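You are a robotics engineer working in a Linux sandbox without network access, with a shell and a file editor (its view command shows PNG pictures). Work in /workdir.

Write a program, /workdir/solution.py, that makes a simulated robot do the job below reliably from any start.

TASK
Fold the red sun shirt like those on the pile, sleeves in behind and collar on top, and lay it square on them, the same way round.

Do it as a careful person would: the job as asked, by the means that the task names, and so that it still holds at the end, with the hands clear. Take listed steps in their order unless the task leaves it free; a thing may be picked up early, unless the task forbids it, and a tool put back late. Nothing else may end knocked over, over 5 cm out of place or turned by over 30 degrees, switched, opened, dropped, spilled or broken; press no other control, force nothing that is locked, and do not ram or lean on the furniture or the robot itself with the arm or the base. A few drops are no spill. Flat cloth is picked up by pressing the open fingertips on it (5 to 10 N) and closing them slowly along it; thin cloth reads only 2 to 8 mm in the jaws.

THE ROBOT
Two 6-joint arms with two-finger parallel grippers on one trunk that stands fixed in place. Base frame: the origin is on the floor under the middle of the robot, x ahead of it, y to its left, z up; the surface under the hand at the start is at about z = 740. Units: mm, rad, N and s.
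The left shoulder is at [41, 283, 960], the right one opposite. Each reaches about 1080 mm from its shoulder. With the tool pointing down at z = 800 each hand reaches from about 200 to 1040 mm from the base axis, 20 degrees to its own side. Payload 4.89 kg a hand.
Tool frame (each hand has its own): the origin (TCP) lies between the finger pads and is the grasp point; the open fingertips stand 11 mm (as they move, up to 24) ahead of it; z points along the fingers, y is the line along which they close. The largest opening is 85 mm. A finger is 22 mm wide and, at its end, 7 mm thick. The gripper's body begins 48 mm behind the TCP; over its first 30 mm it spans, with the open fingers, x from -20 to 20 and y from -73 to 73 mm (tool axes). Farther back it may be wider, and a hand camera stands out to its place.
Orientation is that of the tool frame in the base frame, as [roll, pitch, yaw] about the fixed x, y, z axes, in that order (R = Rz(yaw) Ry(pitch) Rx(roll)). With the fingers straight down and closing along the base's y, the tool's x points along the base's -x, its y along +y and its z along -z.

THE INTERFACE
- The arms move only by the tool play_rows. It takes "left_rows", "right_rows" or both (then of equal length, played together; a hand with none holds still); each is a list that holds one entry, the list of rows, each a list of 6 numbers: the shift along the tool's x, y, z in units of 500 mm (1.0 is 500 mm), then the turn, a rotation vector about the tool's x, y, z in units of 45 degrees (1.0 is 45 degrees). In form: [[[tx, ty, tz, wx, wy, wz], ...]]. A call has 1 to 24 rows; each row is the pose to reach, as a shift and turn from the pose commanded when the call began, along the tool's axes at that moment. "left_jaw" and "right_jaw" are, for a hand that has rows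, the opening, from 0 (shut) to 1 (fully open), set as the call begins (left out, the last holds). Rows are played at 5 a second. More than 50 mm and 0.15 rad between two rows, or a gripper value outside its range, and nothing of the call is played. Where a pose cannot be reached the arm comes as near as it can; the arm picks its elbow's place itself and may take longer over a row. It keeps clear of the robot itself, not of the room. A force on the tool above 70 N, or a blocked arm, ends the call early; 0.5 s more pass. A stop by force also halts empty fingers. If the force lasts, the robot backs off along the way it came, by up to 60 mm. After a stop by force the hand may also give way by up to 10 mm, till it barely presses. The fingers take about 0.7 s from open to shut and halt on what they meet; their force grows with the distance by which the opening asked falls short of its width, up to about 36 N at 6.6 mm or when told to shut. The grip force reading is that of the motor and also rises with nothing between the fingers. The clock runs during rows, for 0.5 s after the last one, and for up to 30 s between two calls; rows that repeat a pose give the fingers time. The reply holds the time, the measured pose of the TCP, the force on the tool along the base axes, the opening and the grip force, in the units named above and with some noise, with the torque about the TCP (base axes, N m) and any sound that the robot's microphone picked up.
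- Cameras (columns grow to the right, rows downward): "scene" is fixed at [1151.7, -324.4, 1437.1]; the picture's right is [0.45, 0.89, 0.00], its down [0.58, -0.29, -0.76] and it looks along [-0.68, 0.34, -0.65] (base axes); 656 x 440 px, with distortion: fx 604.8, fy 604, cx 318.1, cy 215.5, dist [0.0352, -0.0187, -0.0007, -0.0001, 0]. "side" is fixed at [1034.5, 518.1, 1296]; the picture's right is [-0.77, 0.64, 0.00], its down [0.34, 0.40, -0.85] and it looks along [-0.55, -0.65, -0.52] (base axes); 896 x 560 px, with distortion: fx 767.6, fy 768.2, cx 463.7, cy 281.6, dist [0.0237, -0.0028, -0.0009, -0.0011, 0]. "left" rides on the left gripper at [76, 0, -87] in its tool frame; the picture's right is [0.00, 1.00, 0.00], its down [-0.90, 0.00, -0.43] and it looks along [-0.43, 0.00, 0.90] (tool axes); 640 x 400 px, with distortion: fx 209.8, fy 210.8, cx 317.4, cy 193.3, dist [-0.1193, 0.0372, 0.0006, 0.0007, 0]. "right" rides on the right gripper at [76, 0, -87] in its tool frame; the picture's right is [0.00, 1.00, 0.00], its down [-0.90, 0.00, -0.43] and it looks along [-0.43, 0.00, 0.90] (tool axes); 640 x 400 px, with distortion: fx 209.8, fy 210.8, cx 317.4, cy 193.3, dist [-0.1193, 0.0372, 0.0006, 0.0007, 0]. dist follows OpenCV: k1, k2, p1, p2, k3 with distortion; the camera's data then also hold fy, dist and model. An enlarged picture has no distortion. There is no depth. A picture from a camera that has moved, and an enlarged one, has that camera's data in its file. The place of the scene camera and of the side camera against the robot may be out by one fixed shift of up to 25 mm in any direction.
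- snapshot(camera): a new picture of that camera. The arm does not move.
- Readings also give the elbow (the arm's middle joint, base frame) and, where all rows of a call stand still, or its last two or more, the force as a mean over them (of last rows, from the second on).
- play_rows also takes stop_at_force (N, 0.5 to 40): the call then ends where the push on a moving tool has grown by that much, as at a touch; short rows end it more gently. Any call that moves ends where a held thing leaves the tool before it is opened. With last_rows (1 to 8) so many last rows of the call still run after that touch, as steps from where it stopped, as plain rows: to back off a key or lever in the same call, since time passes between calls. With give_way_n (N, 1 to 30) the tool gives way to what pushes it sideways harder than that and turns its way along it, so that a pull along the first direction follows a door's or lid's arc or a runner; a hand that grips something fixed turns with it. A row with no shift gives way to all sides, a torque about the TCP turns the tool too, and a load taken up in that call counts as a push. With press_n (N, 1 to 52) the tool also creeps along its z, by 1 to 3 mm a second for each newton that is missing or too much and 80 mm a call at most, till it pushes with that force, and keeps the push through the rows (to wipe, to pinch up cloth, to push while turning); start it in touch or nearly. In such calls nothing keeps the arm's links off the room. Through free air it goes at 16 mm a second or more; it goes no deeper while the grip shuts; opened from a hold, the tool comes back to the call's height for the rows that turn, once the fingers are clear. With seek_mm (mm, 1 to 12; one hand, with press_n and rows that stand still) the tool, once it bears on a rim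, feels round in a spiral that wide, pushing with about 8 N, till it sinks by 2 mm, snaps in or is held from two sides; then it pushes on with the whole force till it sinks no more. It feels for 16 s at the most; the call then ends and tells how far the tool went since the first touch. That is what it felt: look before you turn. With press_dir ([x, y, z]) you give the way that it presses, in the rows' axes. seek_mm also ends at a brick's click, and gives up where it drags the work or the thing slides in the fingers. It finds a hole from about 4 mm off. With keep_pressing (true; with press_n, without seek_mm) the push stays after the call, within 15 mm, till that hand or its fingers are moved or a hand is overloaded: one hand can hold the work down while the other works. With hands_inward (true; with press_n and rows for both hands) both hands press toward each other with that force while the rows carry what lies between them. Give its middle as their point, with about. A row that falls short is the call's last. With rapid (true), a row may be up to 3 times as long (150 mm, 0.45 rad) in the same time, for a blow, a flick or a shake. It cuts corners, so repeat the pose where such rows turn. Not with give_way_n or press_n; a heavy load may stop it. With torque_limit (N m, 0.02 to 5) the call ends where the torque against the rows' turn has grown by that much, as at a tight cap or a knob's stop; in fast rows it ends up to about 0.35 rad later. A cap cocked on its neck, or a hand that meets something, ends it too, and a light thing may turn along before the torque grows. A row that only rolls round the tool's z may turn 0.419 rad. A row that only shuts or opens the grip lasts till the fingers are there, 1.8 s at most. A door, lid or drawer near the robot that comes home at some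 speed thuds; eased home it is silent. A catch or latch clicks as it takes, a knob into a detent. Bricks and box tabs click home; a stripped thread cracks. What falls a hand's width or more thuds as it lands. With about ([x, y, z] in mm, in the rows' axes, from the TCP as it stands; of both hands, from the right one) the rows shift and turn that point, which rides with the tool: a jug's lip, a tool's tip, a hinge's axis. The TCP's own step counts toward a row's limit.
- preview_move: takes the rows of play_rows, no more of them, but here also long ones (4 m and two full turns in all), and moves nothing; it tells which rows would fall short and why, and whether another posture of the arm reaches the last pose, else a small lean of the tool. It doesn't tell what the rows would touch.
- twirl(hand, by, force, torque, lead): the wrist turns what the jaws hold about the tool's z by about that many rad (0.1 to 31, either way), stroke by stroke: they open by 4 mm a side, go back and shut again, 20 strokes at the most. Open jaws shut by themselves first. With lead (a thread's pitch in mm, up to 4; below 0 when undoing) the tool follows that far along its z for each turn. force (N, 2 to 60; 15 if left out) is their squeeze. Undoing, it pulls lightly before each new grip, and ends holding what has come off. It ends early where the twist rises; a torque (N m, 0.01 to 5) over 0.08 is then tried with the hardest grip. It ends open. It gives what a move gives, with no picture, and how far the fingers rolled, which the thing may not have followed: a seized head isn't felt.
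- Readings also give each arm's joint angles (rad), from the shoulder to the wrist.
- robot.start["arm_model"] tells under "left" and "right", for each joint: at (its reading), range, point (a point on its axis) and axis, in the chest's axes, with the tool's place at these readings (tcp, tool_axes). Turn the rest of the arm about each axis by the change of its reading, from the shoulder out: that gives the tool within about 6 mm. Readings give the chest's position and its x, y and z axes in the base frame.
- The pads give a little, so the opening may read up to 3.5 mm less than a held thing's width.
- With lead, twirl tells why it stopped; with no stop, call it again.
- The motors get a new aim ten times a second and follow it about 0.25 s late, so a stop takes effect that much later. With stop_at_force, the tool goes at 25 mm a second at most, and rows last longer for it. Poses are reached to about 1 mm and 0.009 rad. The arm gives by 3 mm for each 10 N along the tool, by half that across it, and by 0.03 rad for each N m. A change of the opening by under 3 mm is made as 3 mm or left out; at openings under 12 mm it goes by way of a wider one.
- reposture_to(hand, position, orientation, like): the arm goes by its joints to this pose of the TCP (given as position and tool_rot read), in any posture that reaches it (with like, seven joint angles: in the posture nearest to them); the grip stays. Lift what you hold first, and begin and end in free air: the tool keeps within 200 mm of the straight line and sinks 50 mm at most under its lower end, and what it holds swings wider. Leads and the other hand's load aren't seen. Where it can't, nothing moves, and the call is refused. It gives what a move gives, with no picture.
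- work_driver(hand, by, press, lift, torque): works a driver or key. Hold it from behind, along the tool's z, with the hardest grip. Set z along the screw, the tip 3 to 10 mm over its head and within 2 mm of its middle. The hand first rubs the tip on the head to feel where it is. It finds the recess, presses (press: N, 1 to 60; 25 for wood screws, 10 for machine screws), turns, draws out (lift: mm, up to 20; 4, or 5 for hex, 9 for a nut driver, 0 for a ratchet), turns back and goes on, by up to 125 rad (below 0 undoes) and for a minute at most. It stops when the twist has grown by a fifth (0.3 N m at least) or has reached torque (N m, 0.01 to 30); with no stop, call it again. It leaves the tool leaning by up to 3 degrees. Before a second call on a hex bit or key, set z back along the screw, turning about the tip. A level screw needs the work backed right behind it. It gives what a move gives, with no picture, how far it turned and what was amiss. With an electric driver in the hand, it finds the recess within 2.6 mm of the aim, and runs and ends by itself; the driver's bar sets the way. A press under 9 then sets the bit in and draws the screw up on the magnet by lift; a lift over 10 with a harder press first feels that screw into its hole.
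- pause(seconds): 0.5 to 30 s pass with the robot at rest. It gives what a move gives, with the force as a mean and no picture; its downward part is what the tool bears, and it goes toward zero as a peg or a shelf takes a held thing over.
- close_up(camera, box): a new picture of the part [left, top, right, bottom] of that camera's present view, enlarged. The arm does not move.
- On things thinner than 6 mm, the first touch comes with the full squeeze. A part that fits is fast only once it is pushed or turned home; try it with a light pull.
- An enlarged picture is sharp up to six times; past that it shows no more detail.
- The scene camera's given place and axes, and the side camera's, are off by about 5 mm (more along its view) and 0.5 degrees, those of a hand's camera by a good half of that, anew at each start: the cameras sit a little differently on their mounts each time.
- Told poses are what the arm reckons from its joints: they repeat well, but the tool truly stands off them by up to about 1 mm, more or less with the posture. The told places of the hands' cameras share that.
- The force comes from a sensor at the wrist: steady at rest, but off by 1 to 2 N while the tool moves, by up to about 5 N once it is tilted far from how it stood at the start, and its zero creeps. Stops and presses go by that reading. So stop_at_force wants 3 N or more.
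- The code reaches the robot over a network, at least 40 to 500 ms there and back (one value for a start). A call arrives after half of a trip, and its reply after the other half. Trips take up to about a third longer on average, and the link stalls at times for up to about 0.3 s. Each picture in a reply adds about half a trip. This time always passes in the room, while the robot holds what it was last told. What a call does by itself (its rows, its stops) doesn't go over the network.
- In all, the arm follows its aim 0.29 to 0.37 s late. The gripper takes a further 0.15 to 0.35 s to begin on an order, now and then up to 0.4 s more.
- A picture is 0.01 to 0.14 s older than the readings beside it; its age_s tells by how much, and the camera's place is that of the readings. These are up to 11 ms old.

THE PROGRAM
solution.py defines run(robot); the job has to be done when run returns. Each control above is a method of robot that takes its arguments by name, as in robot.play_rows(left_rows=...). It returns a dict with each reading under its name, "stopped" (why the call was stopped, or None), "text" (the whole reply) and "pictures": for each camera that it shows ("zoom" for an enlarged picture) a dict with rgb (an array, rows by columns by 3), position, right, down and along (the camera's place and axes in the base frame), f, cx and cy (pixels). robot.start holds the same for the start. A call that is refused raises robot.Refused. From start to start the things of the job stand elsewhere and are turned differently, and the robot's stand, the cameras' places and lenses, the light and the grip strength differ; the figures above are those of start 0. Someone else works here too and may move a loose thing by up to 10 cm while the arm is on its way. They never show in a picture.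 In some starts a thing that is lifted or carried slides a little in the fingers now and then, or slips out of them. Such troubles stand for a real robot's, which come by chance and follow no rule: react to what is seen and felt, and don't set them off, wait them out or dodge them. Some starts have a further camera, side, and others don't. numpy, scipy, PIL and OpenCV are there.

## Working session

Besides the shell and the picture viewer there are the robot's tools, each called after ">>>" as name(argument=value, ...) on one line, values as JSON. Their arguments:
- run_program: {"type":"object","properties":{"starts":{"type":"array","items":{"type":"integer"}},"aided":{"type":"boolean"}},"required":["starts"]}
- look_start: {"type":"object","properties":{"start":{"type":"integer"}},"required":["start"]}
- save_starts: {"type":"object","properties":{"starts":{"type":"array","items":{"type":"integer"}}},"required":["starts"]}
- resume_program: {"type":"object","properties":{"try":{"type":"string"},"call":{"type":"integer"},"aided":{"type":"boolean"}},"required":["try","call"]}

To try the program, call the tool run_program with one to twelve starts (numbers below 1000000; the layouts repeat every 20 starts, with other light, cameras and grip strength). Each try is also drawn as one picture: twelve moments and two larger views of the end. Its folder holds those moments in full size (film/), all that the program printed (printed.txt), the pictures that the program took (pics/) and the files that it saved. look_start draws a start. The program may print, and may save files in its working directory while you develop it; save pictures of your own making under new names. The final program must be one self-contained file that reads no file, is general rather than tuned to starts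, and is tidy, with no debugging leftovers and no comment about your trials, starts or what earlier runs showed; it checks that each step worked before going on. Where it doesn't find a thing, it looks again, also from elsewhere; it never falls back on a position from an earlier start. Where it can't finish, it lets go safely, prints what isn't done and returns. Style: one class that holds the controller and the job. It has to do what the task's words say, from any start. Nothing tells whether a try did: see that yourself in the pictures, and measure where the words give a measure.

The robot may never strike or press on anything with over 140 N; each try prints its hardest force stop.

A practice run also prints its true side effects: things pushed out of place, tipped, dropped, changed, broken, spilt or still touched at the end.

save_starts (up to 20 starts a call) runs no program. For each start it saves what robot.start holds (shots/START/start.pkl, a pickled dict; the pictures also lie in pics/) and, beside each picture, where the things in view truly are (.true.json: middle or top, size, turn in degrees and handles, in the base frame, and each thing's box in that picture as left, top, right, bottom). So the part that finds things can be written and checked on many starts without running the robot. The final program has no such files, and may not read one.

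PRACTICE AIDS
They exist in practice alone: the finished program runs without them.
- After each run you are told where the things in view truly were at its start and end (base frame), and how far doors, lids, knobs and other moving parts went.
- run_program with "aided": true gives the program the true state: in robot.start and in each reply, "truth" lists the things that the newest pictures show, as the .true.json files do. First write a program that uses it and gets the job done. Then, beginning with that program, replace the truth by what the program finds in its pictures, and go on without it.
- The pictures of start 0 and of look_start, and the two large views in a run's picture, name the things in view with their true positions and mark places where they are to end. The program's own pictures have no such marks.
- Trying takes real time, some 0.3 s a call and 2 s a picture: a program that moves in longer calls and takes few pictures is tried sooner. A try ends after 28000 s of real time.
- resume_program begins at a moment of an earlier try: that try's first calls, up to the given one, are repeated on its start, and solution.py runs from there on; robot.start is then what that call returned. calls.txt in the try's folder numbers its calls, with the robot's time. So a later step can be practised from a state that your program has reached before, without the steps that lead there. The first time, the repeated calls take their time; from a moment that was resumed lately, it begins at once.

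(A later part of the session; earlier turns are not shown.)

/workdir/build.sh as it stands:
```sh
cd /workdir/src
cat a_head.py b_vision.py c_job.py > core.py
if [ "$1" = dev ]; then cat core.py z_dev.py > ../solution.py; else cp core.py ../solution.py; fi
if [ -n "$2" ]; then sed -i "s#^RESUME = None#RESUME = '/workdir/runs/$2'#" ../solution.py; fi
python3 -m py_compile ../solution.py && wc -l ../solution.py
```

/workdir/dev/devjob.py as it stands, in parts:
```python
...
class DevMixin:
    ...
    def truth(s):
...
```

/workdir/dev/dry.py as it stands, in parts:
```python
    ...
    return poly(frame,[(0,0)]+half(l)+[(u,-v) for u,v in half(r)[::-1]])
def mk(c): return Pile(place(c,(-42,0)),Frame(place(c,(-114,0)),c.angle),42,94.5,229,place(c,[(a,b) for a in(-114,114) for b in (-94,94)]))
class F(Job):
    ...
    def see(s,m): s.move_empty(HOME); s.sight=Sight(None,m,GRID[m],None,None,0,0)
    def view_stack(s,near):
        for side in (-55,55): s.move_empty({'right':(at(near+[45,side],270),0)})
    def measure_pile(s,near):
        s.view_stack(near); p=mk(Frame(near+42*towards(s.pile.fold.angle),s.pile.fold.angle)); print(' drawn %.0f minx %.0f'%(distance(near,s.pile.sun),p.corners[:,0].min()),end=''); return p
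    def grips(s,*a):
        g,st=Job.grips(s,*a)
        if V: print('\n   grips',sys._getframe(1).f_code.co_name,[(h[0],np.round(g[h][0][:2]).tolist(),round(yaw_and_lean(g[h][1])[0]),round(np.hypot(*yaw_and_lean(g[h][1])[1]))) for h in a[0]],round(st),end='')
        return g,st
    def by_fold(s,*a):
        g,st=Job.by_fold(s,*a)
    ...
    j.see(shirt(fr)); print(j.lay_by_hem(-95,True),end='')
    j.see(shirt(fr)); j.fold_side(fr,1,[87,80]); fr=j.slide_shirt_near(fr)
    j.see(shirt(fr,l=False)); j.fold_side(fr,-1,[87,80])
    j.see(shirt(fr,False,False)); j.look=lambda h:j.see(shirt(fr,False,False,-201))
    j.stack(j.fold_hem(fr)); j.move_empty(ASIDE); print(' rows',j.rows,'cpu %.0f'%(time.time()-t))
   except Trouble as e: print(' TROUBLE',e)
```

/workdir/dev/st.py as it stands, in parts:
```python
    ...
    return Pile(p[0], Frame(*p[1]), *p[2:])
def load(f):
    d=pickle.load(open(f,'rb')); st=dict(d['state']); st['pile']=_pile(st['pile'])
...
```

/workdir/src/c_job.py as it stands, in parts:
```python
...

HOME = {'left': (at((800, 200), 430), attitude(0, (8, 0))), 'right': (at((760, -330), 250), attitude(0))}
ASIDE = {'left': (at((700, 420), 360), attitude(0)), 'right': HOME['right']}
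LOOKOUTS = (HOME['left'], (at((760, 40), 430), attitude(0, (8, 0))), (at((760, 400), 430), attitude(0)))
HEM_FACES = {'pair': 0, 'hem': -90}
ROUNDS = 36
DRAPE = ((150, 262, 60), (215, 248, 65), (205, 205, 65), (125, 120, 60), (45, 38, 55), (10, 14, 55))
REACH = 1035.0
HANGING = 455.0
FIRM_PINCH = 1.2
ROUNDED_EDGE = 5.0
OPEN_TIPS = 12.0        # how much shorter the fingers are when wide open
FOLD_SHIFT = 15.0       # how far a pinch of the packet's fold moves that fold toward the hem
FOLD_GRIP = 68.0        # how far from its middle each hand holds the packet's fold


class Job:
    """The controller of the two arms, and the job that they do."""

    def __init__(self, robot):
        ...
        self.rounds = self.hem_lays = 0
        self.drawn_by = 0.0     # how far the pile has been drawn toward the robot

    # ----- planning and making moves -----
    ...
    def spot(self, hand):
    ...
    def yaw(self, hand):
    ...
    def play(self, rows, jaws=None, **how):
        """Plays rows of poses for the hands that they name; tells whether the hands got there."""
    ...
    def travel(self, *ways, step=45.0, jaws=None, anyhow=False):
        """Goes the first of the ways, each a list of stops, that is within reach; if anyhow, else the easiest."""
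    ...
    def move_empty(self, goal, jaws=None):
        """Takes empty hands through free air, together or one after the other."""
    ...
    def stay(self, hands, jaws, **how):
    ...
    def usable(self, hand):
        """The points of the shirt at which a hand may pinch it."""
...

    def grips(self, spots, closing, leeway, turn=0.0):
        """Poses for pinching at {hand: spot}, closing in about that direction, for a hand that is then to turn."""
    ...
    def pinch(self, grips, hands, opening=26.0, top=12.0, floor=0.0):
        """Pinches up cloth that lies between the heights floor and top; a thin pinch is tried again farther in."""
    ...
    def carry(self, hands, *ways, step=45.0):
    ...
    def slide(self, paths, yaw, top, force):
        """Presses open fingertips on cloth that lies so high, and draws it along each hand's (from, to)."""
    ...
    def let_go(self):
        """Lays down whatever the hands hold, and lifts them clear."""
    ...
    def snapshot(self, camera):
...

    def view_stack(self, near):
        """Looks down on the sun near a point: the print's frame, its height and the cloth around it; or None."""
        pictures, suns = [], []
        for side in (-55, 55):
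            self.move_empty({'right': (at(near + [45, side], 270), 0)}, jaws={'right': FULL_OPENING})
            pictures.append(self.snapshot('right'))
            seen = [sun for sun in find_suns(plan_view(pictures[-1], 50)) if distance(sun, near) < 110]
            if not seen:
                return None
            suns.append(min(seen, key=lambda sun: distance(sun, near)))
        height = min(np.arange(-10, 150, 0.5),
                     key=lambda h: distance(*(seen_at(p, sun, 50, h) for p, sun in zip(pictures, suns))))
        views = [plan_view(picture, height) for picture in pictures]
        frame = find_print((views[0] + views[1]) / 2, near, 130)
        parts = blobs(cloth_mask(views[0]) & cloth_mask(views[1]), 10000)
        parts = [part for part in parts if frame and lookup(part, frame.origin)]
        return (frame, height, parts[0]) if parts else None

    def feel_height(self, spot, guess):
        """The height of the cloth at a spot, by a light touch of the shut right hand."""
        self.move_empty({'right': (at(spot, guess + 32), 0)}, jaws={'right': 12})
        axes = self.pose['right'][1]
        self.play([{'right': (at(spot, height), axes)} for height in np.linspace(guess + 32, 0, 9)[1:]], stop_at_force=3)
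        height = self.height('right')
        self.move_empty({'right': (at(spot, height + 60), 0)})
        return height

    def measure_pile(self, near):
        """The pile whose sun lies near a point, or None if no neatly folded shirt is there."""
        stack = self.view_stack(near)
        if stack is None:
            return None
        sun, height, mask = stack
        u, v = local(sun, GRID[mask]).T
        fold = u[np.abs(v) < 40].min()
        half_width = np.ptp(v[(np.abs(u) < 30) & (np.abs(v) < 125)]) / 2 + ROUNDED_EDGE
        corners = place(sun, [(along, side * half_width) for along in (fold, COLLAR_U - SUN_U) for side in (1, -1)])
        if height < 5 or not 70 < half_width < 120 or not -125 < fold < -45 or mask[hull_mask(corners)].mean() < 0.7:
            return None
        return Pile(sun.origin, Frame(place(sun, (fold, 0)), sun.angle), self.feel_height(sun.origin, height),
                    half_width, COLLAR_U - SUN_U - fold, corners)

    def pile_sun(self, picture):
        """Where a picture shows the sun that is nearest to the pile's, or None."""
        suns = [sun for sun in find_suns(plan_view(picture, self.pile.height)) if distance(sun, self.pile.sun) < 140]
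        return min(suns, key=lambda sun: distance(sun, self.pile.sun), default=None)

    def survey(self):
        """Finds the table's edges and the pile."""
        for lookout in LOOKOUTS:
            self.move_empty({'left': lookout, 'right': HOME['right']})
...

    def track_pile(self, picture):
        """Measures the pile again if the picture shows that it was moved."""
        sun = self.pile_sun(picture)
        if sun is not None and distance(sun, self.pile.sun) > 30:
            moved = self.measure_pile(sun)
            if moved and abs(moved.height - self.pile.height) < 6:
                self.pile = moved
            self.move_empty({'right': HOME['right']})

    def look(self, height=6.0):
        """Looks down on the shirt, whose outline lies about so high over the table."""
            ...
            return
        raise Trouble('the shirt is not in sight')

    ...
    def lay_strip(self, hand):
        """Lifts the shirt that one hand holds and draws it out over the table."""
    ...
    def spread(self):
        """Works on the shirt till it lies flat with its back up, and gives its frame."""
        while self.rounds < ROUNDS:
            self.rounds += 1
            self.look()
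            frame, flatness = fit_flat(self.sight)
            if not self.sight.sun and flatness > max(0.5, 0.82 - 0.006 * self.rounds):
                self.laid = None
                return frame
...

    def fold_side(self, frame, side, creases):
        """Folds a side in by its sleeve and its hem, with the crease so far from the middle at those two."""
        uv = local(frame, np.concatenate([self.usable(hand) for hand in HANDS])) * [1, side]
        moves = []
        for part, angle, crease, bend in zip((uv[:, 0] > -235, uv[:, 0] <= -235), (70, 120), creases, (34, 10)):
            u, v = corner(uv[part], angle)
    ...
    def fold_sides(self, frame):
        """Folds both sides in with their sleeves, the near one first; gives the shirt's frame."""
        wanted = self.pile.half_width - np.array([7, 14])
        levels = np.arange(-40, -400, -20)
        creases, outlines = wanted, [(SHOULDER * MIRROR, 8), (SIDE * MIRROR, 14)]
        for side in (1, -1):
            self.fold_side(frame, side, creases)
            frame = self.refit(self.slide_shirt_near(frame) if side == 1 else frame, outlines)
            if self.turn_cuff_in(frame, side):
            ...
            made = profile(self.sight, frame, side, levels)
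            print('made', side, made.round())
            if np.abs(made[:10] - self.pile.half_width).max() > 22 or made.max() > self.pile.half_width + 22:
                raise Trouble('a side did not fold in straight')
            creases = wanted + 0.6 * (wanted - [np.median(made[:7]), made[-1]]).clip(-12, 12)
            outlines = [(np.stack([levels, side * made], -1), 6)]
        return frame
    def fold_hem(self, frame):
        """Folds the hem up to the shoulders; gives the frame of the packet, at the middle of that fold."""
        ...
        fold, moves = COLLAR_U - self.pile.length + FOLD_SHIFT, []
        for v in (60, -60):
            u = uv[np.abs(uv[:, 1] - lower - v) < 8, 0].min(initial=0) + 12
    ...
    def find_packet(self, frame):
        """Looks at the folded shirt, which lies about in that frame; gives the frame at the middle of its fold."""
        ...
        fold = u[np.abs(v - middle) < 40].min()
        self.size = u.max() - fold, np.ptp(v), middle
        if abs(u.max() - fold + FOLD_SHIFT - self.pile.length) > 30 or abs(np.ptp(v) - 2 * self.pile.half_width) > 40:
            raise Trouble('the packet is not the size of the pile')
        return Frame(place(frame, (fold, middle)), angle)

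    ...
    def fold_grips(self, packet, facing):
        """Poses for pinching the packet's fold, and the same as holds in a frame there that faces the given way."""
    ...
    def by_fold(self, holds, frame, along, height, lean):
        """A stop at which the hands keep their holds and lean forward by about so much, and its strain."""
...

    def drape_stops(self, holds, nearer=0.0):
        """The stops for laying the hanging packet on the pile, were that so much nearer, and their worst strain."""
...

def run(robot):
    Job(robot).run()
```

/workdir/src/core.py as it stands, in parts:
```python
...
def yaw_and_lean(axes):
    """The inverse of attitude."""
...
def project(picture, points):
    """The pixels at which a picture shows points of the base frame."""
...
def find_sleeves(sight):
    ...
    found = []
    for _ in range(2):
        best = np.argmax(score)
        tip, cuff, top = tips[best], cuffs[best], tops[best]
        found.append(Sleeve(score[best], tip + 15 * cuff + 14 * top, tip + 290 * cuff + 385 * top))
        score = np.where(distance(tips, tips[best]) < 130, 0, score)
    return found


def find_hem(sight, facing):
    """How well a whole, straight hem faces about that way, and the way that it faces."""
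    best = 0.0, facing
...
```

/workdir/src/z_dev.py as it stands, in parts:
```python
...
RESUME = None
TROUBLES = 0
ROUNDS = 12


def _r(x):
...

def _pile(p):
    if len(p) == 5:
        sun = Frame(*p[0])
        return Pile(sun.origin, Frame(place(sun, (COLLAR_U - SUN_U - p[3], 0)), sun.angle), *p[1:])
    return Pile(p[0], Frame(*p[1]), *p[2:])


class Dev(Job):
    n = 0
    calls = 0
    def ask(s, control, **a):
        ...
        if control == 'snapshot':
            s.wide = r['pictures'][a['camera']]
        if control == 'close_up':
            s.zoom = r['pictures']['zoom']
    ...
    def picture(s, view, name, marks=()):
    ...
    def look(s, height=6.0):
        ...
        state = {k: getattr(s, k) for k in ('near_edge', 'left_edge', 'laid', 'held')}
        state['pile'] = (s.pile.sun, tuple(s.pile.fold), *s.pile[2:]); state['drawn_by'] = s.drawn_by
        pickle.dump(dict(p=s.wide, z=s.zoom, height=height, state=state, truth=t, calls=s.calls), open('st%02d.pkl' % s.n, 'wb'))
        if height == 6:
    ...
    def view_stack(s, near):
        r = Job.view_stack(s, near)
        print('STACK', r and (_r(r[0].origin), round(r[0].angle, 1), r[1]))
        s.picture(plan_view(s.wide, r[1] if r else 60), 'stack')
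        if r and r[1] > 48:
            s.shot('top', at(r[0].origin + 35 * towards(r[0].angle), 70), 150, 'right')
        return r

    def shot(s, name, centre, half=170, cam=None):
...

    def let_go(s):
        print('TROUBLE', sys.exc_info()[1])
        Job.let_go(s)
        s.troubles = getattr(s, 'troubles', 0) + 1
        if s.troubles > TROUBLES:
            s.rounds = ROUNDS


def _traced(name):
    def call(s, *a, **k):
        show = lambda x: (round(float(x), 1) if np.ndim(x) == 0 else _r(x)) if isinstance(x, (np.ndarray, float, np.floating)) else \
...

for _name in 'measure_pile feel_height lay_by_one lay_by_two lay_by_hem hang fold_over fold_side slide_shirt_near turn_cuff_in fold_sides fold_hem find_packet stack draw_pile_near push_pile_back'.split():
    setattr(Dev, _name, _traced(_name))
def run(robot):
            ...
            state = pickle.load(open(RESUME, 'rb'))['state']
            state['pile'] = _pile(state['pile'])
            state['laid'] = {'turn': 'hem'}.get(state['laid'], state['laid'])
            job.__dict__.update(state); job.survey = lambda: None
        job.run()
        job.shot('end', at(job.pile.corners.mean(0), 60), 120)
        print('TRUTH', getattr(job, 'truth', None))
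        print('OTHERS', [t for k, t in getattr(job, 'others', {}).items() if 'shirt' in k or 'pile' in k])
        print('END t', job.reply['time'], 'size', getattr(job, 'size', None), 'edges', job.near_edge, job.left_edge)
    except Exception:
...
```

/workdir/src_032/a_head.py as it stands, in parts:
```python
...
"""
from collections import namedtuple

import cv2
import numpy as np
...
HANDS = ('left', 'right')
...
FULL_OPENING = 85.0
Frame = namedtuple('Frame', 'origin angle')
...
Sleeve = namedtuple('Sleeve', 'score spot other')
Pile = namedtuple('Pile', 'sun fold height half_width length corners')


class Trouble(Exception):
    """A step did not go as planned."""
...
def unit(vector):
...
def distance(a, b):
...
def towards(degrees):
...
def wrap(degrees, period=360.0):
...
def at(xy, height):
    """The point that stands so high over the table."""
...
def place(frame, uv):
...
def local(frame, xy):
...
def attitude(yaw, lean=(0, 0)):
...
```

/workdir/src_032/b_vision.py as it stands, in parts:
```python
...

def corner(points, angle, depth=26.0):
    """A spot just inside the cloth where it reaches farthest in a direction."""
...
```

View /workdir/dev/m.png

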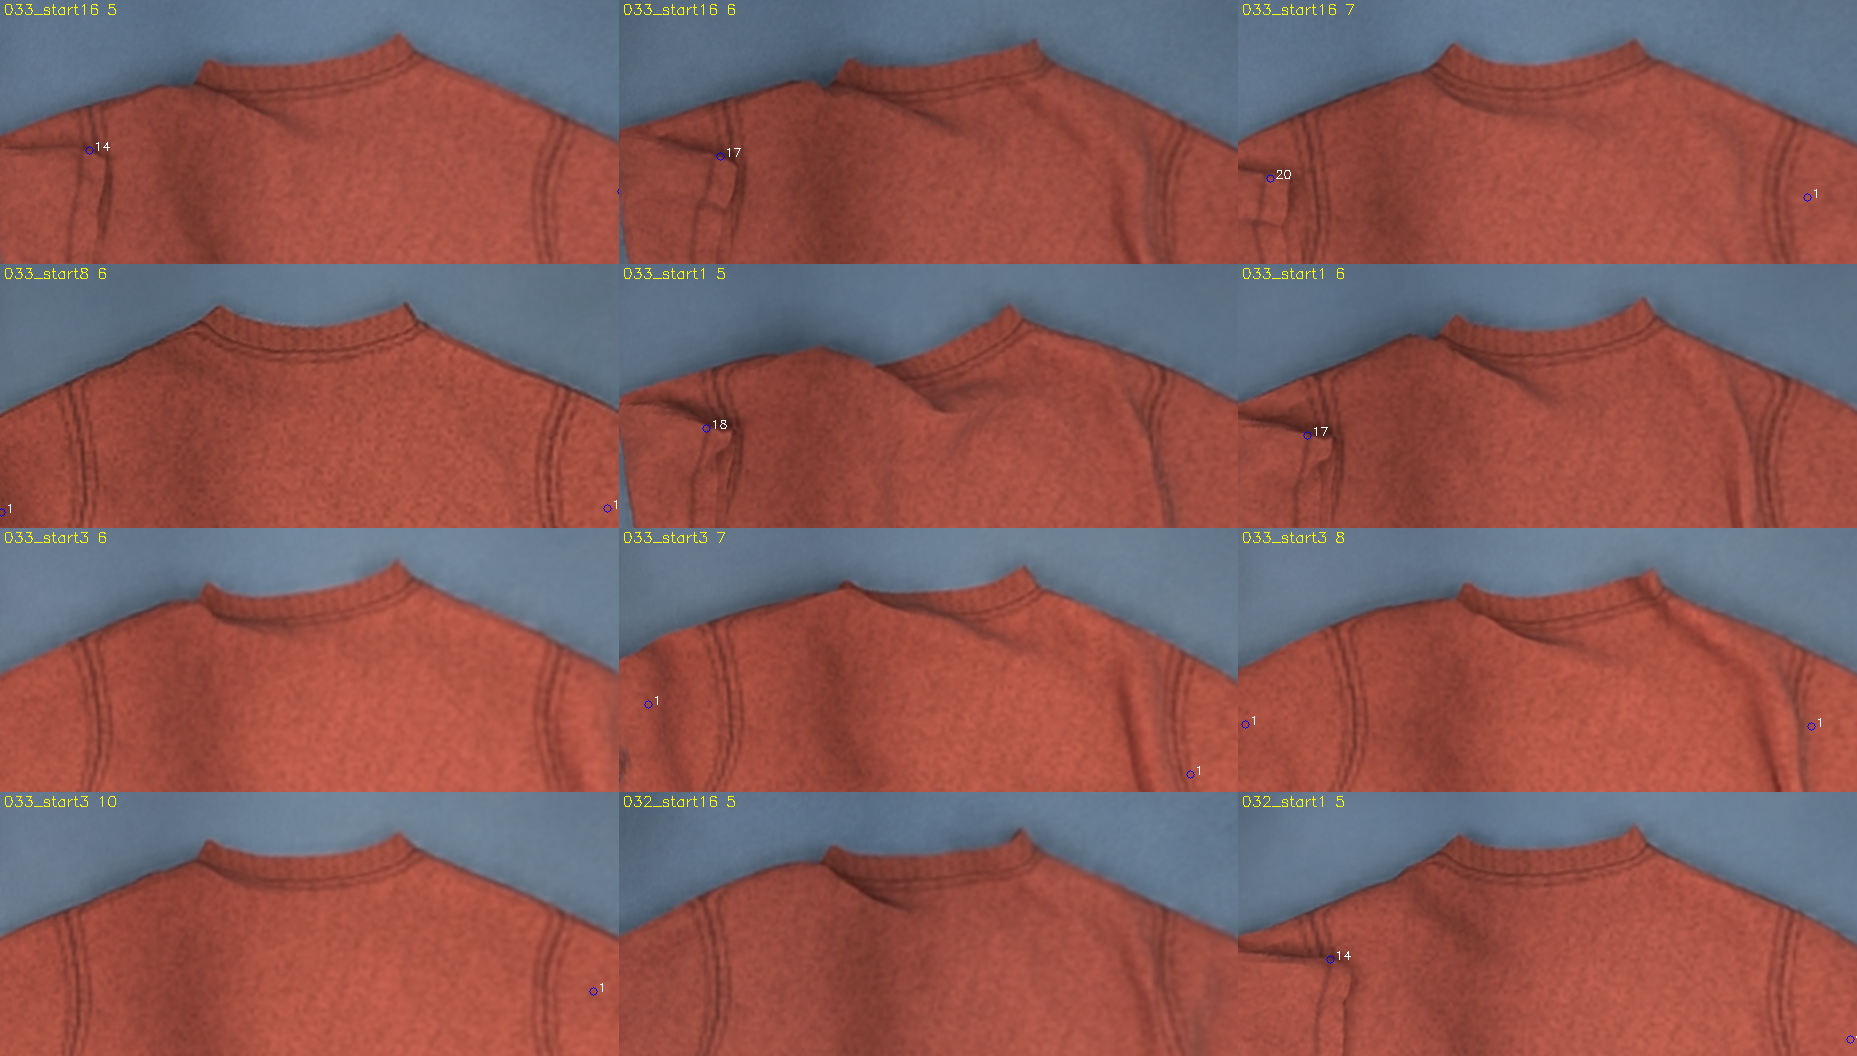

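```bash
cd /workdir; cp -r src src_033; python3 - <<'E'
p='src/c_job.py'; s=open(p).read()
def rep(a,b):
    global s
    assert s.count(a)==1,(s.count(a),a); s=s.replace(a,b)
def between(a,b,new):
    global s
    i=s.index(a); j=s.index(b,i); s=s[:i]+new+s[j:]

between("HOME = {","class Job:",'''HOME = {'left': (at((800, 200), 430), attitude(0, (8, 0))), 'right': (at((760, -330), 250), attitude(0))}
ASIDE = {'left': (at((700, 420), 360), attitude(0)), 'right': HOME['right']}
LOOKOUTS = (HOME['left'], (at((760, 40), 430), attitude(0, (8, 0))), (at((760, 400), 430), attitude(0)))
ROUNDS = 36             # how often the shirt may be looked at and laid anew
REACH = 1035.0          # how far from its base an arm can pinch
HANGING = 455.0         # the height at which the shirt hangs clear of the table
FIRM_PINCH = 1.2        # the opening that a good pinch of cloth reads at least
OPEN_TIPS = 12.0        # how much shorter the fingers are when wide open
ROUNDED_EDGE = 5.0      # how much of a folded shirt's edge is hidden from above
FOLD_SHIFT = 15.0       # how far a pinch of the packet's fold moves that fold toward the hem
FOLD_GRIP = 68.0        # how far from its middle each hand holds the packet's fold
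HEM_FACES = {'pair': 0, 'hem': -90}         # the way that the hem faces after each kind of lay
INSETS = {1: (10, 26), -1: (4, 24)}         # for each side: how far inside the pile's edge to crease sleeve and hem
# The fingers' way in laying the packet on the pile: ahead of the pile's fold, over its top, and their lean.
DRAPE = ((150, 262, 60), (211, 248, 65), (201, 205, 65), (121, 120, 60), (41, 38, 55), (7, 14, 55))


''')
rep("""        self.drawn_by = 0.0     # how far the pile has been drawn toward the robot
""","""        self.home = None        # the pile as it stood before the hands first came to it
        self.covered = False    # whether the shirt may lie on the pile
""")

# looking
between("    def view_stack(","    def feel_height(",'''    def view_stack(self, near):
        """Looks down on the sun near a point: the print's frame, its height and the cloth around it; or None."""
        pictures, suns = [], []
        for side in (-55, 55):
            self.move_empty({'right': (at(near + [45, side], 270), 0)}, jaws={'right': FULL_OPENING})
            pictures.append(self.snapshot('right'))
            seen = [sun for sun in find_suns(plan_view(pictures[-1], 50)) if distance(sun, near) < 110]
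            if not seen:
                return None
            suns.append(min(seen, key=lambda sun: distance(sun, near)))
        height = min(np.arange(-10, 150, 0.5),
                     key=lambda h: distance(*(seen_at(p, sun, 50, h) for p, sun in zip(pictures, suns))))
        views = [plan_view(picture, height) for picture in pictures]
        frame = find_print((views[0] + views[1]) / 2, near, 130)
        parts = blobs(cloth_mask(views[0]) & cloth_mask(views[1]), 10000)
        parts = [part for part in parts if frame and lookup(part, frame.origin)]
        return Stack(frame, height, parts[0]) if parts else None

    def overhang(self):
        """How far cloth sticks out past the pile's sides and past its ends, seen from straight over each side."""
        sides, ends = [], []
        for side in (1, -1):
            over = place(self.pile.fold, (95, side * (self.pile.half_width + 8)))
            self.move_empty({'right': (at(over, 270), self.pile.fold.angle)})
            parts = blobs(cloth_mask(plan_view(self.snapshot('right'), self.pile.top.height + 12)), 10000)
            parts = [part for part in parts if lookup(part, self.pile.corners.mean(0))]
            if not parts:
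                raise Trouble('the pile was lost from sight')
            u, v = local(self.pile.fold, GRID[parts[0]]).T
            sides.append((side * v).max() - self.pile.half_width)
            ends += [-u[side * v > 0].min(), u[side * v > 0].max() - self.pile.length]
        print('overhang', np.round(sides), np.round(ends))
        return max(sides), max(ends)

''')
between("    def measure_pile(","    def pile_sun(",'''    def measure_pile(self, near):
        """The pile whose sun lies near a point, or None if no neatly folded shirt is there."""
        top = self.view_stack(near)
        if top is None:
            return None
        u, v = local(top.sun, GRID[top.mask]).T
        fold = u[np.abs(v) < 40].min()
        half_width = np.ptp(v[(np.abs(u) < 30) & (np.abs(v) < 125)]) / 2 + ROUNDED_EDGE
        pile = Pile(top.sun, top.height, top.height, half_width, COLLAR_U - SUN_U - fold)
        if (top.height < 5 or not 70 < half_width < 120 or not -125 < fold < -45
                or top.mask[hull_mask(pile.corners)].mean() < 0.7):
            return None
        return pile._replace(height=self.feel_height(top.sun.origin, top.height))

    def find_pile_again(self, near):
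        """Finds the pile near a point; tells whether its own top shows there."""
        top = self.view_stack(near)
        if top is None or abs(top.height - self.pile.seen_height) > 6:
            return False
        self.pile = self.pile._replace(sun=top.sun)
        return True

''')
rep("self.pile.top.height + 12","self.pile.seen_height + 12")
between("    def pile_sun(","    def survey(","")
between("    def track_pile(","    def look(",'''    def track_pile(self, picture):
        """Finds the pile again if the picture shows that it was moved."""
        gaps = {distance(sun, self.pile.sun.origin): sun for sun in find_suns(plan_view(picture, self.pile.height))}
        if 30 < min(gaps, default=0) < 140:
            self.find_pile_again(gaps[min(gaps)])
            self.move_empty({'right': HOME['right']})

''')
rep("0.82 - 0.006 * self.rounds","0.74 - 0.005 * self.rounds")
rep("""            self.rounds += 1
            self.look()
""","""            self.rounds += 1
            if self.covered:
                self.clear_pile()
            self.look()
""")

# folding
rep("""    def fold_side(self, frame, side, creases):
        \"\"\"Folds a side in by its sleeve and its hem, with the crease so far from the middle at those two.\"\"\"
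        uv = local(frame, np.concatenate([self.usable(hand) for hand in HANDS])) * [1, side]
        moves = []
""","""    def fold_side(self, frame, side):
        \"\"\"Folds a side in by its sleeve and its hem, the hem a little farther, so that it ends up hidden.\"\"\"
        uv = local(frame, np.concatenate([self.usable(hand) for hand in HANDS])) * [1, side]
        creases, moves = self.pile.half_width - np.array(INSETS[side]), []
""")
rep("""        wanted = self.pile.half_width - np.array([7, 14])
        levels = np.arange(-40, -400, -20)
        creases, outlines = wanted, [(SHOULDER * MIRROR, 8), (SIDE * MIRROR, 14)]
        for side in (1, -1):
            self.fold_side(frame, side, creases)
""","""        levels = np.arange(-40, -400, -20)
        outlines = [(SHOULDER * MIRROR, 8), (SIDE * MIRROR, 14)]
        for side in (1, -1):
            self.fold_side(frame, side)
""")
rep("""            creases = wanted + 0.6 * (wanted - [np.median(made[:7]), made[-1]]).clip(-12, 12)
""","")
rep("print('made', side, made.round())","print('made', side, made.round().astype(int).tolist())")
rep("for v in (60, -60):","for v in (52, -52):")
rep("""        self.size = u.max() - fold, np.ptp(v), middle
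        if abs(u.max() - fold + FOLD_SHIFT - self.pile.length) > 30 or abs(np.ptp(v) - 2 * self.pile.half_width) > 40:
            raise Trouble('the packet is not the size of the pile')
""","""        length, width = u.max() - fold, np.ptp(v)
        print('packet', round(length), round(width), round(middle), round(len(u) * CELL ** 2 / (length * width), 2))
        if (abs(length + FOLD_SHIFT - self.pile.length) > 25 or abs(width - 2 * self.pile.half_width) > 25
                or len(u) * CELL ** 2 < 0.78 * length * width):
            raise Trouble('the packet is not the shape of the pile')
""")

between("    def drape_stops(","def run(robot):",'''    def drape_stops(self, holds, fold):
        """The stops for laying the hanging packet on a pile with that fold, and their worst strain."""
        stops = [self.by_fold(holds, fold, along, self.pile.height + height, lean) for along, height, lean in DRAPE]
        return [stop for stop, _ in stops], max(strain for _, strain in stops)

    def draw_pile_near(self, holds):
        """Slides the pile toward the robot under a light press, if the left arm can't reach its far end."""
        if not self.find_pile_again(self.pile.sun.origin):
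            raise Trouble('the pile was lost from sight')
        self.home = self.home or self.pile
        folds = (Frame(place(self.home.fold, (-nearer, 0)), self.pile.fold.angle) for nearer in range(0, 180, 10))
        goal = next((fold for fold in folds if self.drape_stops(holds, fold)[1] < EASY), None)
        if goal is None:
            raise Trouble('the pile is out of reach')
        shift, middle = goal.origin - self.pile.fold.origin, self.pile.corners.mean(0)
        if distance(shift, 0) > 5:
            self.slide({'right': (middle, middle + shift + 14 * unit(shift))}, goal.angle, self.pile.height, 8)
            self.pile = self.pile.shifted(shift)
            if not self.find_pile_again(self.pile.sun.origin):
                raise Trouble('the pile was lost from sight')

    def pile_drawn_by(self):
        return local(self.pile.fold, self.home.fold.origin)[0] if self.home else 0.0

    def push_pile_back(self):
        """Slides the pile back to where it stood, with the open fingertips low against its near edge."""
        fold, length = self.pile.fold, self.pile_drawn_by()
        if length < 10:
            return
        axes = attitude(fold.angle, 35 * towards(fold.angle))
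        above, before, end, clear, away = ({'right': (at(place(fold, (along, 0)), height), axes)} for along, height in
                                           ((-50, 120), (-45, 1), (length + 3, 1), (length - 40, 8), (length - 45, 130)))
        self.move_empty({'left': ASIDE['left'], **above}, jaws={'right': FULL_OPENING})
        self.travel([before, end], step=16, anyhow=True)
        self.pile = self.pile.shifted(length * towards(fold.angle))
        self.move_empty(clear)
        self.move_empty(away)

    def clear_pile(self):
        """Takes the shirt off the pile if it lies there, and puts the pile back in its place."""
        self.move_empty({'left': ASIDE['left']})
        if not self.find_pile_again(self.pile.sun.origin):
            grips, _ = self.grips({'right': self.pile.sun.origin}, self.pile.fold.angle + 90, 90)
            self.pinch(grips, ['right'], 40, self.pile.height + 45, self.pile.height)
            self.carry(['right'], [{'right': (at(self.spot('right'), 420), self.yaw('right'))}])
            self.lay_strip('right')
            if not self.find_pile_again(self.pile.sun.origin):
                raise Trouble('the shirt did not come off the pile')
        self.covered = False
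        self.push_pile_back()

    def drape(self, holds, packet):
        """Lifts the packet that the hands hold, turns it, and lays it on the pile from its collar to its fold."""
        halfway = Frame((packet.origin + self.pile.corners.mean(0)) / 2, (packet.angle + self.pile.fold.angle) / 2)
        approach = [self.by_fold(holds, *stop)[0] for stop in
                    ((packet, -30, 90, 0), (packet, -55, 190, 0), (packet, -30, 290, 0), (halfway, 0, 300, 30))]
        stops = self.drape_stops(holds, self.pile.fold)[0]
        self.covered = True
        self.carry(HANDS, approach + stops[:1], step=32)
        self.carry(HANDS, stops[1:], step=22)
        self.stay(HANDS, {hand: 36 for hand in HANDS})
        self.travel([self.by_fold(holds, self.pile.fold, -50, self.pile.height + height, lean)[0]
                     for height, lean in ((38, 45), (130, 30))], step=25, anyhow=True)
        self.move_empty({'left': ASIDE['left']})

    def find_shirt_on_pile(self):
        """The frame of the shirt's print, where it lies face up and flat on the pile."""
        top = self.view_stack(self.pile.sun.origin)
        if top is None or not 10 < top.height - self.pile.seen_height < 52:
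            raise Trouble('it does not lie flat on the pile')
        return top.sun

    def check_edges(self):
        sides, ends = self.overhang()
        if sides > 15 or ends > 22:
            raise Trouble('cloth sticks out over the pile')

    def stack(self, frame):
        """Lays the packet on the pile with its front up, and sees that it lies square and the pile is in its place."""
        packet = self.find_packet(frame)
        facing = wrap(packet.angle + 180)
        self.draw_pile_near(self.fold_grips(packet, facing)[1])
        packet = self.find_packet(frame)
        grips, holds = self.fold_grips(packet, facing)
        self.pinch(grips, HANDS, 40, 25)
        self.drape(holds, Frame(packet.origin, facing))
        sun = self.find_shirt_on_pile()
        offset, turn = local(self.pile.sun, sun.origin), wrap(sun.angle - self.pile.sun.angle)
        print('offset', offset.round(), round(turn, 1))
        if np.any(np.abs(offset) > (22, 18)) or abs(turn) > 7:
            raise Trouble('it does not lie square on the pile')
        self.check_edges()
        if self.pile_drawn_by() >= 10:
            self.push_pile_back()
            sun = self.find_shirt_on_pile()
            angle = sun.angle - turn
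            self.pile = self.pile._replace(sun=Frame(place(Frame(sun.origin, angle), -offset), angle))
            if distance(self.pile.sun.origin, self.home.sun.origin) > 35:
                raise Trouble('the pile is not back in its place')
            self.check_edges()

    # ----- the whole -----

    @staticmethod
    def attempt(*steps):
        """Takes each of the steps, whatever came of the one before."""
        for step in steps:
            with suppress(Trouble):
                step()

    def work(self):
        self.survey()
        while True:
            try:
                self.stack(self.fold_hem(self.fold_sides(self.spread())))
                return
            except Trouble:
                self.attempt(self.let_go)
                if self.rounds >= ROUNDS:
                    raise

    def run(self):
        try:
            self.work()
        except Trouble as trouble:
            print('Not done: the shirt does not lie neatly folded on the pile, because %s.' % trouble)
            self.attempt(self.let_go, self.push_pile_back)
        self.attempt(lambda: self.move_empty(ASIDE, jaws={hand: FULL_OPENING for hand in HANDS}))


''')
rep("""        fold, length = self.pile.fold, self.pile_drawn_by()
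        if length < 10:
            return
        axes""","""        length = self.pile_drawn_by()
        if length < 10:
            return
        fold = self.pile.fold
        axes""")
open(p,'w').write(s)

p='src/a_head.py'; s=open(p).read()
rep("from collections import namedtuple\n","from collections import namedtuple\nfrom contextlib import suppress\n")
rep("""Pile = namedtuple('Pile', 'sun fold height half_width length corners')
""","""Stack = namedtuple('Stack', 'sun height mask')
""")
open(p,'w').write(s)
p='src/b_vision.py'; s=open(p).read()
rep("""def corner(points, angle, depth=26.0):""",'''class Pile(namedtuple('Pile', 'sun height seen_height half_width length')):
    """The pile: the frame of its top shirt's print, its height as felt and as seen, and its size."""

    @property
    def fold(self):
        return Frame(place(self.sun, (COLLAR_U - SUN_U - self.length, 0)), self.sun.angle)

    @property
    def corners(self):
        return place(self.fold, [(along, side * self.half_width) for along in (0, self.length) for side in (1, -1)])

    def shifted(self, shift):
        return self._replace(sun=Frame(self.sun.origin + shift, self.sun.angle))


def corner(points, angle, depth=26.0):''')
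open(p,'w').write(s)
E
grep -n "pile.sun\b" src/c_job.py | grep -v "sun\.\(origin\|angle\)"
```

```text
357:                        self.pile = self.pile or self.measure_pile(sun)
```

```bash
cd /workdir; python3 - <<'E'
def rep(a,b):
    global s
    assert s.count(a)==1,(s.count(a),a); s=s.replace(a,b)
def between(a,b,new):
    global s
    i=s.index(a); j=s.index(b,i); s=s[:i]+new+s[j:]
p='src/c_job.py'; s=open(p).read()
rep("""                self.clear_pile()
""","""                self.attempt(self.clear_pile, self.let_go)
""")
rep("""        raise Trouble('the shirt is not in sight')""","""        self.covered = True
        raise Trouble('the shirt is not in sight')""")
between("        if self.pile_drawn_by() >= 10:","    # ----- the whole",'''        for _ in range(2):
            if self.push_pile_back():
                sun = self.find_shirt_on_pile()
                angle = sun.angle - turn
                self.pile = self.pile._replace(sun=Frame(place(Frame(sun.origin, angle), -offset), angle))
                self.check_edges()
        if distance(self.pile.sun.origin, self.home.sun.origin) > 40:
            raise Trouble('the pile is not back in its place')

''')
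between("    def pile_drawn_by(","        fold = self.pile.fold\n",'''    def push_pile_back(self):
        """Slides the pile back to where it stood, with the fingertips low against it; tells whether it had to."""
        length = local(self.pile.fold, self.home.fold.origin)[0] if self.home else 0.0
        if length < 12:
            return False
''')
rep("""        self.move_empty(clear)
        self.move_empty(away)
""","""        self.move_empty(clear)
        self.move_empty(away)
        return True
""")
open(p,'w').write(s)

NEWP='''def _pile(p):
    if len(p) == 6:
        return Pile(Frame(p[0], p[1][1]), p[2], p[2] - 6, p[3], p[4])
    if np.ndim(p[4]):
        return Pile(Frame(*p[0]), p[1], p[1] - 6, p[2], p[3])
    return Pile(Frame(*p[0]), *p[1:])


'''
p='src/z_dev.py'; s=open(p).read()
between("def _pile(p):","class Dev",NEWP)
rep("""        state['pile'] = (s.pile.sun, tuple(s.pile.fold), *s.pile[2:]); state['drawn_by'] = s.drawn_by
""","""        state['pile'] = (tuple(s.pile.sun), *s.pile[1:]); state['home'] = s.home and (tuple(s.home.sun), *s.home[1:])
""")
rep("""            state['pile'] = _pile(state['pile'])
""","""            state['pile'] = _pile(state['pile']); state['home'] = state.get('home') and _pile(state['home'])
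""")
rep("""        print('STACK', r and (_r(r[0].origin), round(r[0].angle, 1), r[1]))
        s.picture(plan_view(s.wide, r[1] if r else 60), 'stack')
        if r and r[1] > 48:
            s.shot('top', at(r[0].origin + 35 * towards(r[0].angle), 70), 150, 'right')
        return r
""","""        print('STACK', r and (_r(r[0].origin), round(r[0].angle, 1), float(r[1])), 'call', s.calls)
        return r

    def overhang(s):
        s.views = []
        try:
            return Job.overhang(s)
        finally:
            uu, vv = np.meshgrid(np.arange(275, -45, -.8), np.arange(140, -140, -.8), indexing='ij')
            xy = place(s.pile.fold, np.stack([uu, vv], -1)); ims = []
            for p in s.views:
                px = project(p, np.concatenate([xy, np.full(xy.shape[:2] + (1,), 752 + s.pile.seen_height)], -1)).astype('f4')
                ims.append(cv2.remap(p['rgb'], px[..., 0], px[..., 1], cv2.INTER_CUBIC)[..., ::-1])
            im = np.ascontiguousarray(np.where((vv > 0)[..., None], ims[0], ims[-1]))
            q = lambda u, v: (int((140 - v) / .8), int((275 - u) / .8))
            cv2.rectangle(im, q(s.pile.length, s.pile.half_width), q(0, -s.pile.half_width), (0, 255, 0), 1)
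            s.k = getattr(s, 'k', 0) + 1
            cv2.imwrite('s%02d_over.png' % s.k, im)

    def draw_pile_near(s, holds):
        Job.draw_pile_near(s, holds)
        if BARE:
            s.overhang()
""")
rep("""            s.wide = r['pictures'][a['camera']]
""","""            s.wide = r['pictures'][a['camera']]; s.views = getattr(s, 'views', [])[-1:] + [s.wide]
""")
rep("TROUBLES = 0\n","TROUBLES = 0\nBARE = True\n")
rep("stack draw_pile_near push_pile_back","stack clear_pile push_pile_back")
between("    def let_go(s):","def _traced",'''    def let_go(s):
        if sys.exc_info()[1]:
            print('TROUBLE', sys.exc_info()[1])
            s.troubles = getattr(s, 'troubles', 0) + 1
            if s.troubles > TROUBLES:
                s.rounds = ROUNDS
        Job.let_go(s)


''')
rep("""        job.shot('end', at(job.pile.corners.mean(0), 60), 120)
""","""        job.shot('end', at(job.pile.corners.mean(0), 60), 150)
""")
rep("""        print('END t'""","""        after(job)
        print('END t'""")
rep("def run(robot):","def after(job):\n    pass\n\n\ndef run(robot):")
rep(""" 'size', getattr(job, 'size', None),""","")
open(p,'w').write(s)
p='dev/st.py'; s=open(p).read()
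between("def _pile(p):","def load",NEWP)
open(p,'w').write(s)
p='dev/dry.py'; s=open(p).read()
rep("def mk(c): return Pile(place(c,(-42,0)),Frame(place(c,(-114,0)),c.angle),42,94.5,229,place(c,[(a,b) for a in(-114,114) for b in (-94,94)]))","def mk(c): return Pile(Frame(place(c,(-42,0)),c.angle),42,42,94.5,229)")
between("    def view_stack(","    def grips(",'''    def view_stack(s,near):
        for side in (-55,55): s.move_empty({'right':(at(near+[45,side],270),0)})
        print(' minx %.0f'%s.pile.corners[:,0].min(),end='')
        return Stack(Frame(near,s.pile.sun.angle),42+30*s.covered,None)
    def overhang(s):
        for side in (1,-1):
            s.move_empty({'right':(at(place(s.pile.fold,(95,side*102)),270),s.pile.fold.angle)}); print(' lean',yaw_and_lean(s.pose['right'][1])[1].round(),end='')
        return 0,0
''')
s=s.replace("j.fold_side(fr,1,[87,80])","j.fold_side(fr,1)").replace("j.fold_side(fr,-1,[87,80])","j.fold_side(fr,-1)")
rep("j.move_empty(ASIDE); print","j.attempt(j.clear_pile); j.move_empty(ASIDE); print")
open(p,'w').write(s)
E
cat > dev/exp_pat.py <<'E'


def after(job):
    if job.rounds >= ROUNDS:
        return
    job.view_stack(job.pile.sun.origin); print('BEFORE PAT', job.truth['top_z'], job.truth['centre'])
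    for u in (60, 120, 170):
        for v in (0,):
            spot, axes = place(job.pile.fold, (u, v)), attitude(job.pile.fold.angle, 10 * towards(0))
            job.move_empty({'right': (at(spot, 100), axes)}, jaws={'right': 85})
            job.play([{'right': (at(spot, h), axes)} for h in (70, 50, 30)], stop_at_force=6)
            job.move_empty({'right': (at(spot, 100), axes)})
    job.view_stack(job.pile.sun.origin); print('AFTER PAT', job.truth['top_z'], job.truth['centre'])
    job.move_empty(ASIDE); job.shot('pat', at(job.pile.corners.mean(0), 60), 150)
E
bash build.sh; cd dev; python3 dry.py $(seq 0 19) | grep -v "^packet\|^offset" | cut -c1-250
```

```text
1240 ../solution.py
0 left -228 TrueTruepacket 214 189 0 0.97
 minx 693packet 214 189 0 0.97
 minx 693offset [0. 0.] 0.0
 lean [0. 0.] lean [0. 0.] minx 693 minx 693 rows 666 cpu 4
1 left -207 TrueTruepacket 214 189 0 0.97
 minx 713packet 214 189 0 0.97
 minx 713offset [0. 0.] 0.0
 lean [0. 0.] lean [0. 0.] minx 713 minx 713 rows 661 cpu 5
2 left -169 TrueTruepacket 214 189 0 0.97
 minx 734 minx 657packet 214 189 0 0.97
 minx 657offset [0. 0.] 0.0
 lean [ 0. -0.] lean [ 0. -0.] minx 734 lean [10.  2.] lean [1. 0.] minx 734 minx 734 rows 735 cpu 5
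3 left -155 TrueTruepacket 214 189 0 0.97
 minx 747packet 214 189 0 0.97
 minx 747offset [0. 0.] 0.0
 lean [2. 1.] lean [0. 0.] minx 747 minx 747 rows 655 cpu 5
4 left -231 TrueTruepacket 214 189 0 0.97
 minx 677packet 214 189 0 0.97
 minx 677offset [0. 0.] 0.0
 lean [0. 0.] lean [0. 0.] minx 677 minx 677 rows 666 cpu 5
5 left -172 TrueTruepacket 214 189 0 0.97
 minx 725 minx 696packet 214 189 0 0.97
 minx 696offset [0. 0.] 0.0
 lean [0. 0.] lean [0. 0.] minx 725 lean [ 1. -0.] lean [ 0. -0.] minx 725 minx 725 rows 727 cpu 5
6 left -191 TrueTruepacket 214 189 0 0.97
 minx 733 minx 723packet 214 189 0 0.97
 minx 723offset [0. 0.] 0.0
 lean [0. 0.] lean [0. 0.] minx 723 minx 723 rows 693 cpu 5
7 left -219 TrueTruepacket 214 189 0 0.97
 minx 690 minx 651packet 214 189 0 0.97
 minx 651offset [0. 0.] 0.0
 lean [0. 0.] lean [0. 0.] minx 690 lean [ 1. -0.] lean [ 0. -0.] minx 690 minx 690 rows 732 cpu 5
8 left -119   alt lay_sideways 916 1True  alt lay_sideways 916 1Truepacket 213 189 0 0.97
 minx 665packet 213 189 0 0.97
 minx 665offset [0. 0.] 0.0
 lean [0. 0.] lean [0. 0.] minx 665 minx 665 rows 668 cpu 9
9 left -131 TrueTruepacket 213 189 0 0.97
 minx 706packet 213 189 0 0.97
 minx 706offset [0. 0.] 0.0
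 lean [0. 0.] lean [0. 0.] minx 706 minx 706 rows 659 cpu 5
10 left -163 TrueTruepacket 214 189 0 0.97
 minx 781 minx 722packet 214 189 0 0.97
 minx 722offset [0. 0.] 0.0
 lean [0. 0.] lean [0. 0.] minx 781 lean [10.  3.] lean [1. 0.] minx 781 minx 781 rows 734 cpu 5
11 left -175 TrueTruepacket 214 189 0 0.97
 minx 701packet 214 189 0 0.97
 minx 701offset [0. 0.] 0.0
 lean [0. 0.] lean [0. 0.] minx 701 minx 701 rows 668 cpu 5
12 left -127 True  alt lay_sideways 916 1Truepacket 213 189 0 0.97
 minx 712 minx 676packet 213 189 0 0.97
 minx 676offset [0. 0.] 0.0
 lean [1. 0.] lean [0. 0.] minx 712 lean [5. 2.] lean [1. 0.] minx 712 minx 712 rows 726 cpu 7
13 left -111   alt lay_sideways 916 1True  alt lay_sideways 916 2Truepacket 214 189 0 0.97
 minx 771packet 214 189 0 0.97
 minx 771offset [0. 0.] 0.0
 lean [5. 1.] lean [5. 0.] minx 771 minx 771 rows 665 cpu 11
14 left -130 TrueTruepacket 213 189 0 0.97
 minx 672packet 213 189 0 0.97
 minx 672offset [0. 0.] 0.0
 lean [0. 0.] lean [0. 0.] minx 672 minx 672 rows 657 cpu 5
15 left -167 TrueTruepacket 214 189 0 0.97
 minx 753 minx 743packet 214 189 0 0.97
 minx 743offset [0. 0.] 0.0
 lean [0. 0.] lean [0. 0.] minx 743 minx 743 rows 690 cpu 5
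16 left -178 TrueTruepacket 214 189 0 0.97
 minx 788 minx 683packet 214 189 0 0.97
 minx 683offset [0. 0.] 0.0
 lean [1. 0.] lean [0. 0.] minx 788 lean [15.  4.] lean [2. 0.] minx 788 minx 788 rows 738 cpu 6
17 left -140 TrueTruepacket 214 189 0 0.97
 minx 771 minx 704packet 214 189 0 0.97
 minx 704offset [0. 0.] 0.0
 lean [1. 0.] lean [0. 0.] minx 771 lean [14.  4.] lean [2. 1.] minx 771 minx 771 rows 729 cpu 6
18 left -210 TrueTruepacket 214 189 0 0.97
 minx 700 minx 643packet 214 189 0 0.97
 minx 643offset [0. 0.] 0.0
 lean [1. 0.] lean [0. 0.] minx 700 lean [ 1. -0.] lean [ 0. -0.] minx 700 minx 700 rows 739 cpu 6
19 left -107   alt lay_sideways 916 1True  alt lay_sideways 916 1Truepacket 214 189 0 0.97
 minx 745 minx 686packet 214 189 0 0.97
 minx 686offset [0. 0.] 0.0
 lean [9. 4.] lean [1. 0.] minx 745 lean [16. -0.] lean [ 2. -0.] minx 745 minx 745 rows 741 cpu 10
```

```bash
cd /workdir; bash build.sh dev; cat dev/exp_pat.py >> solution.py
```

```text
1410 ../solution.py
```

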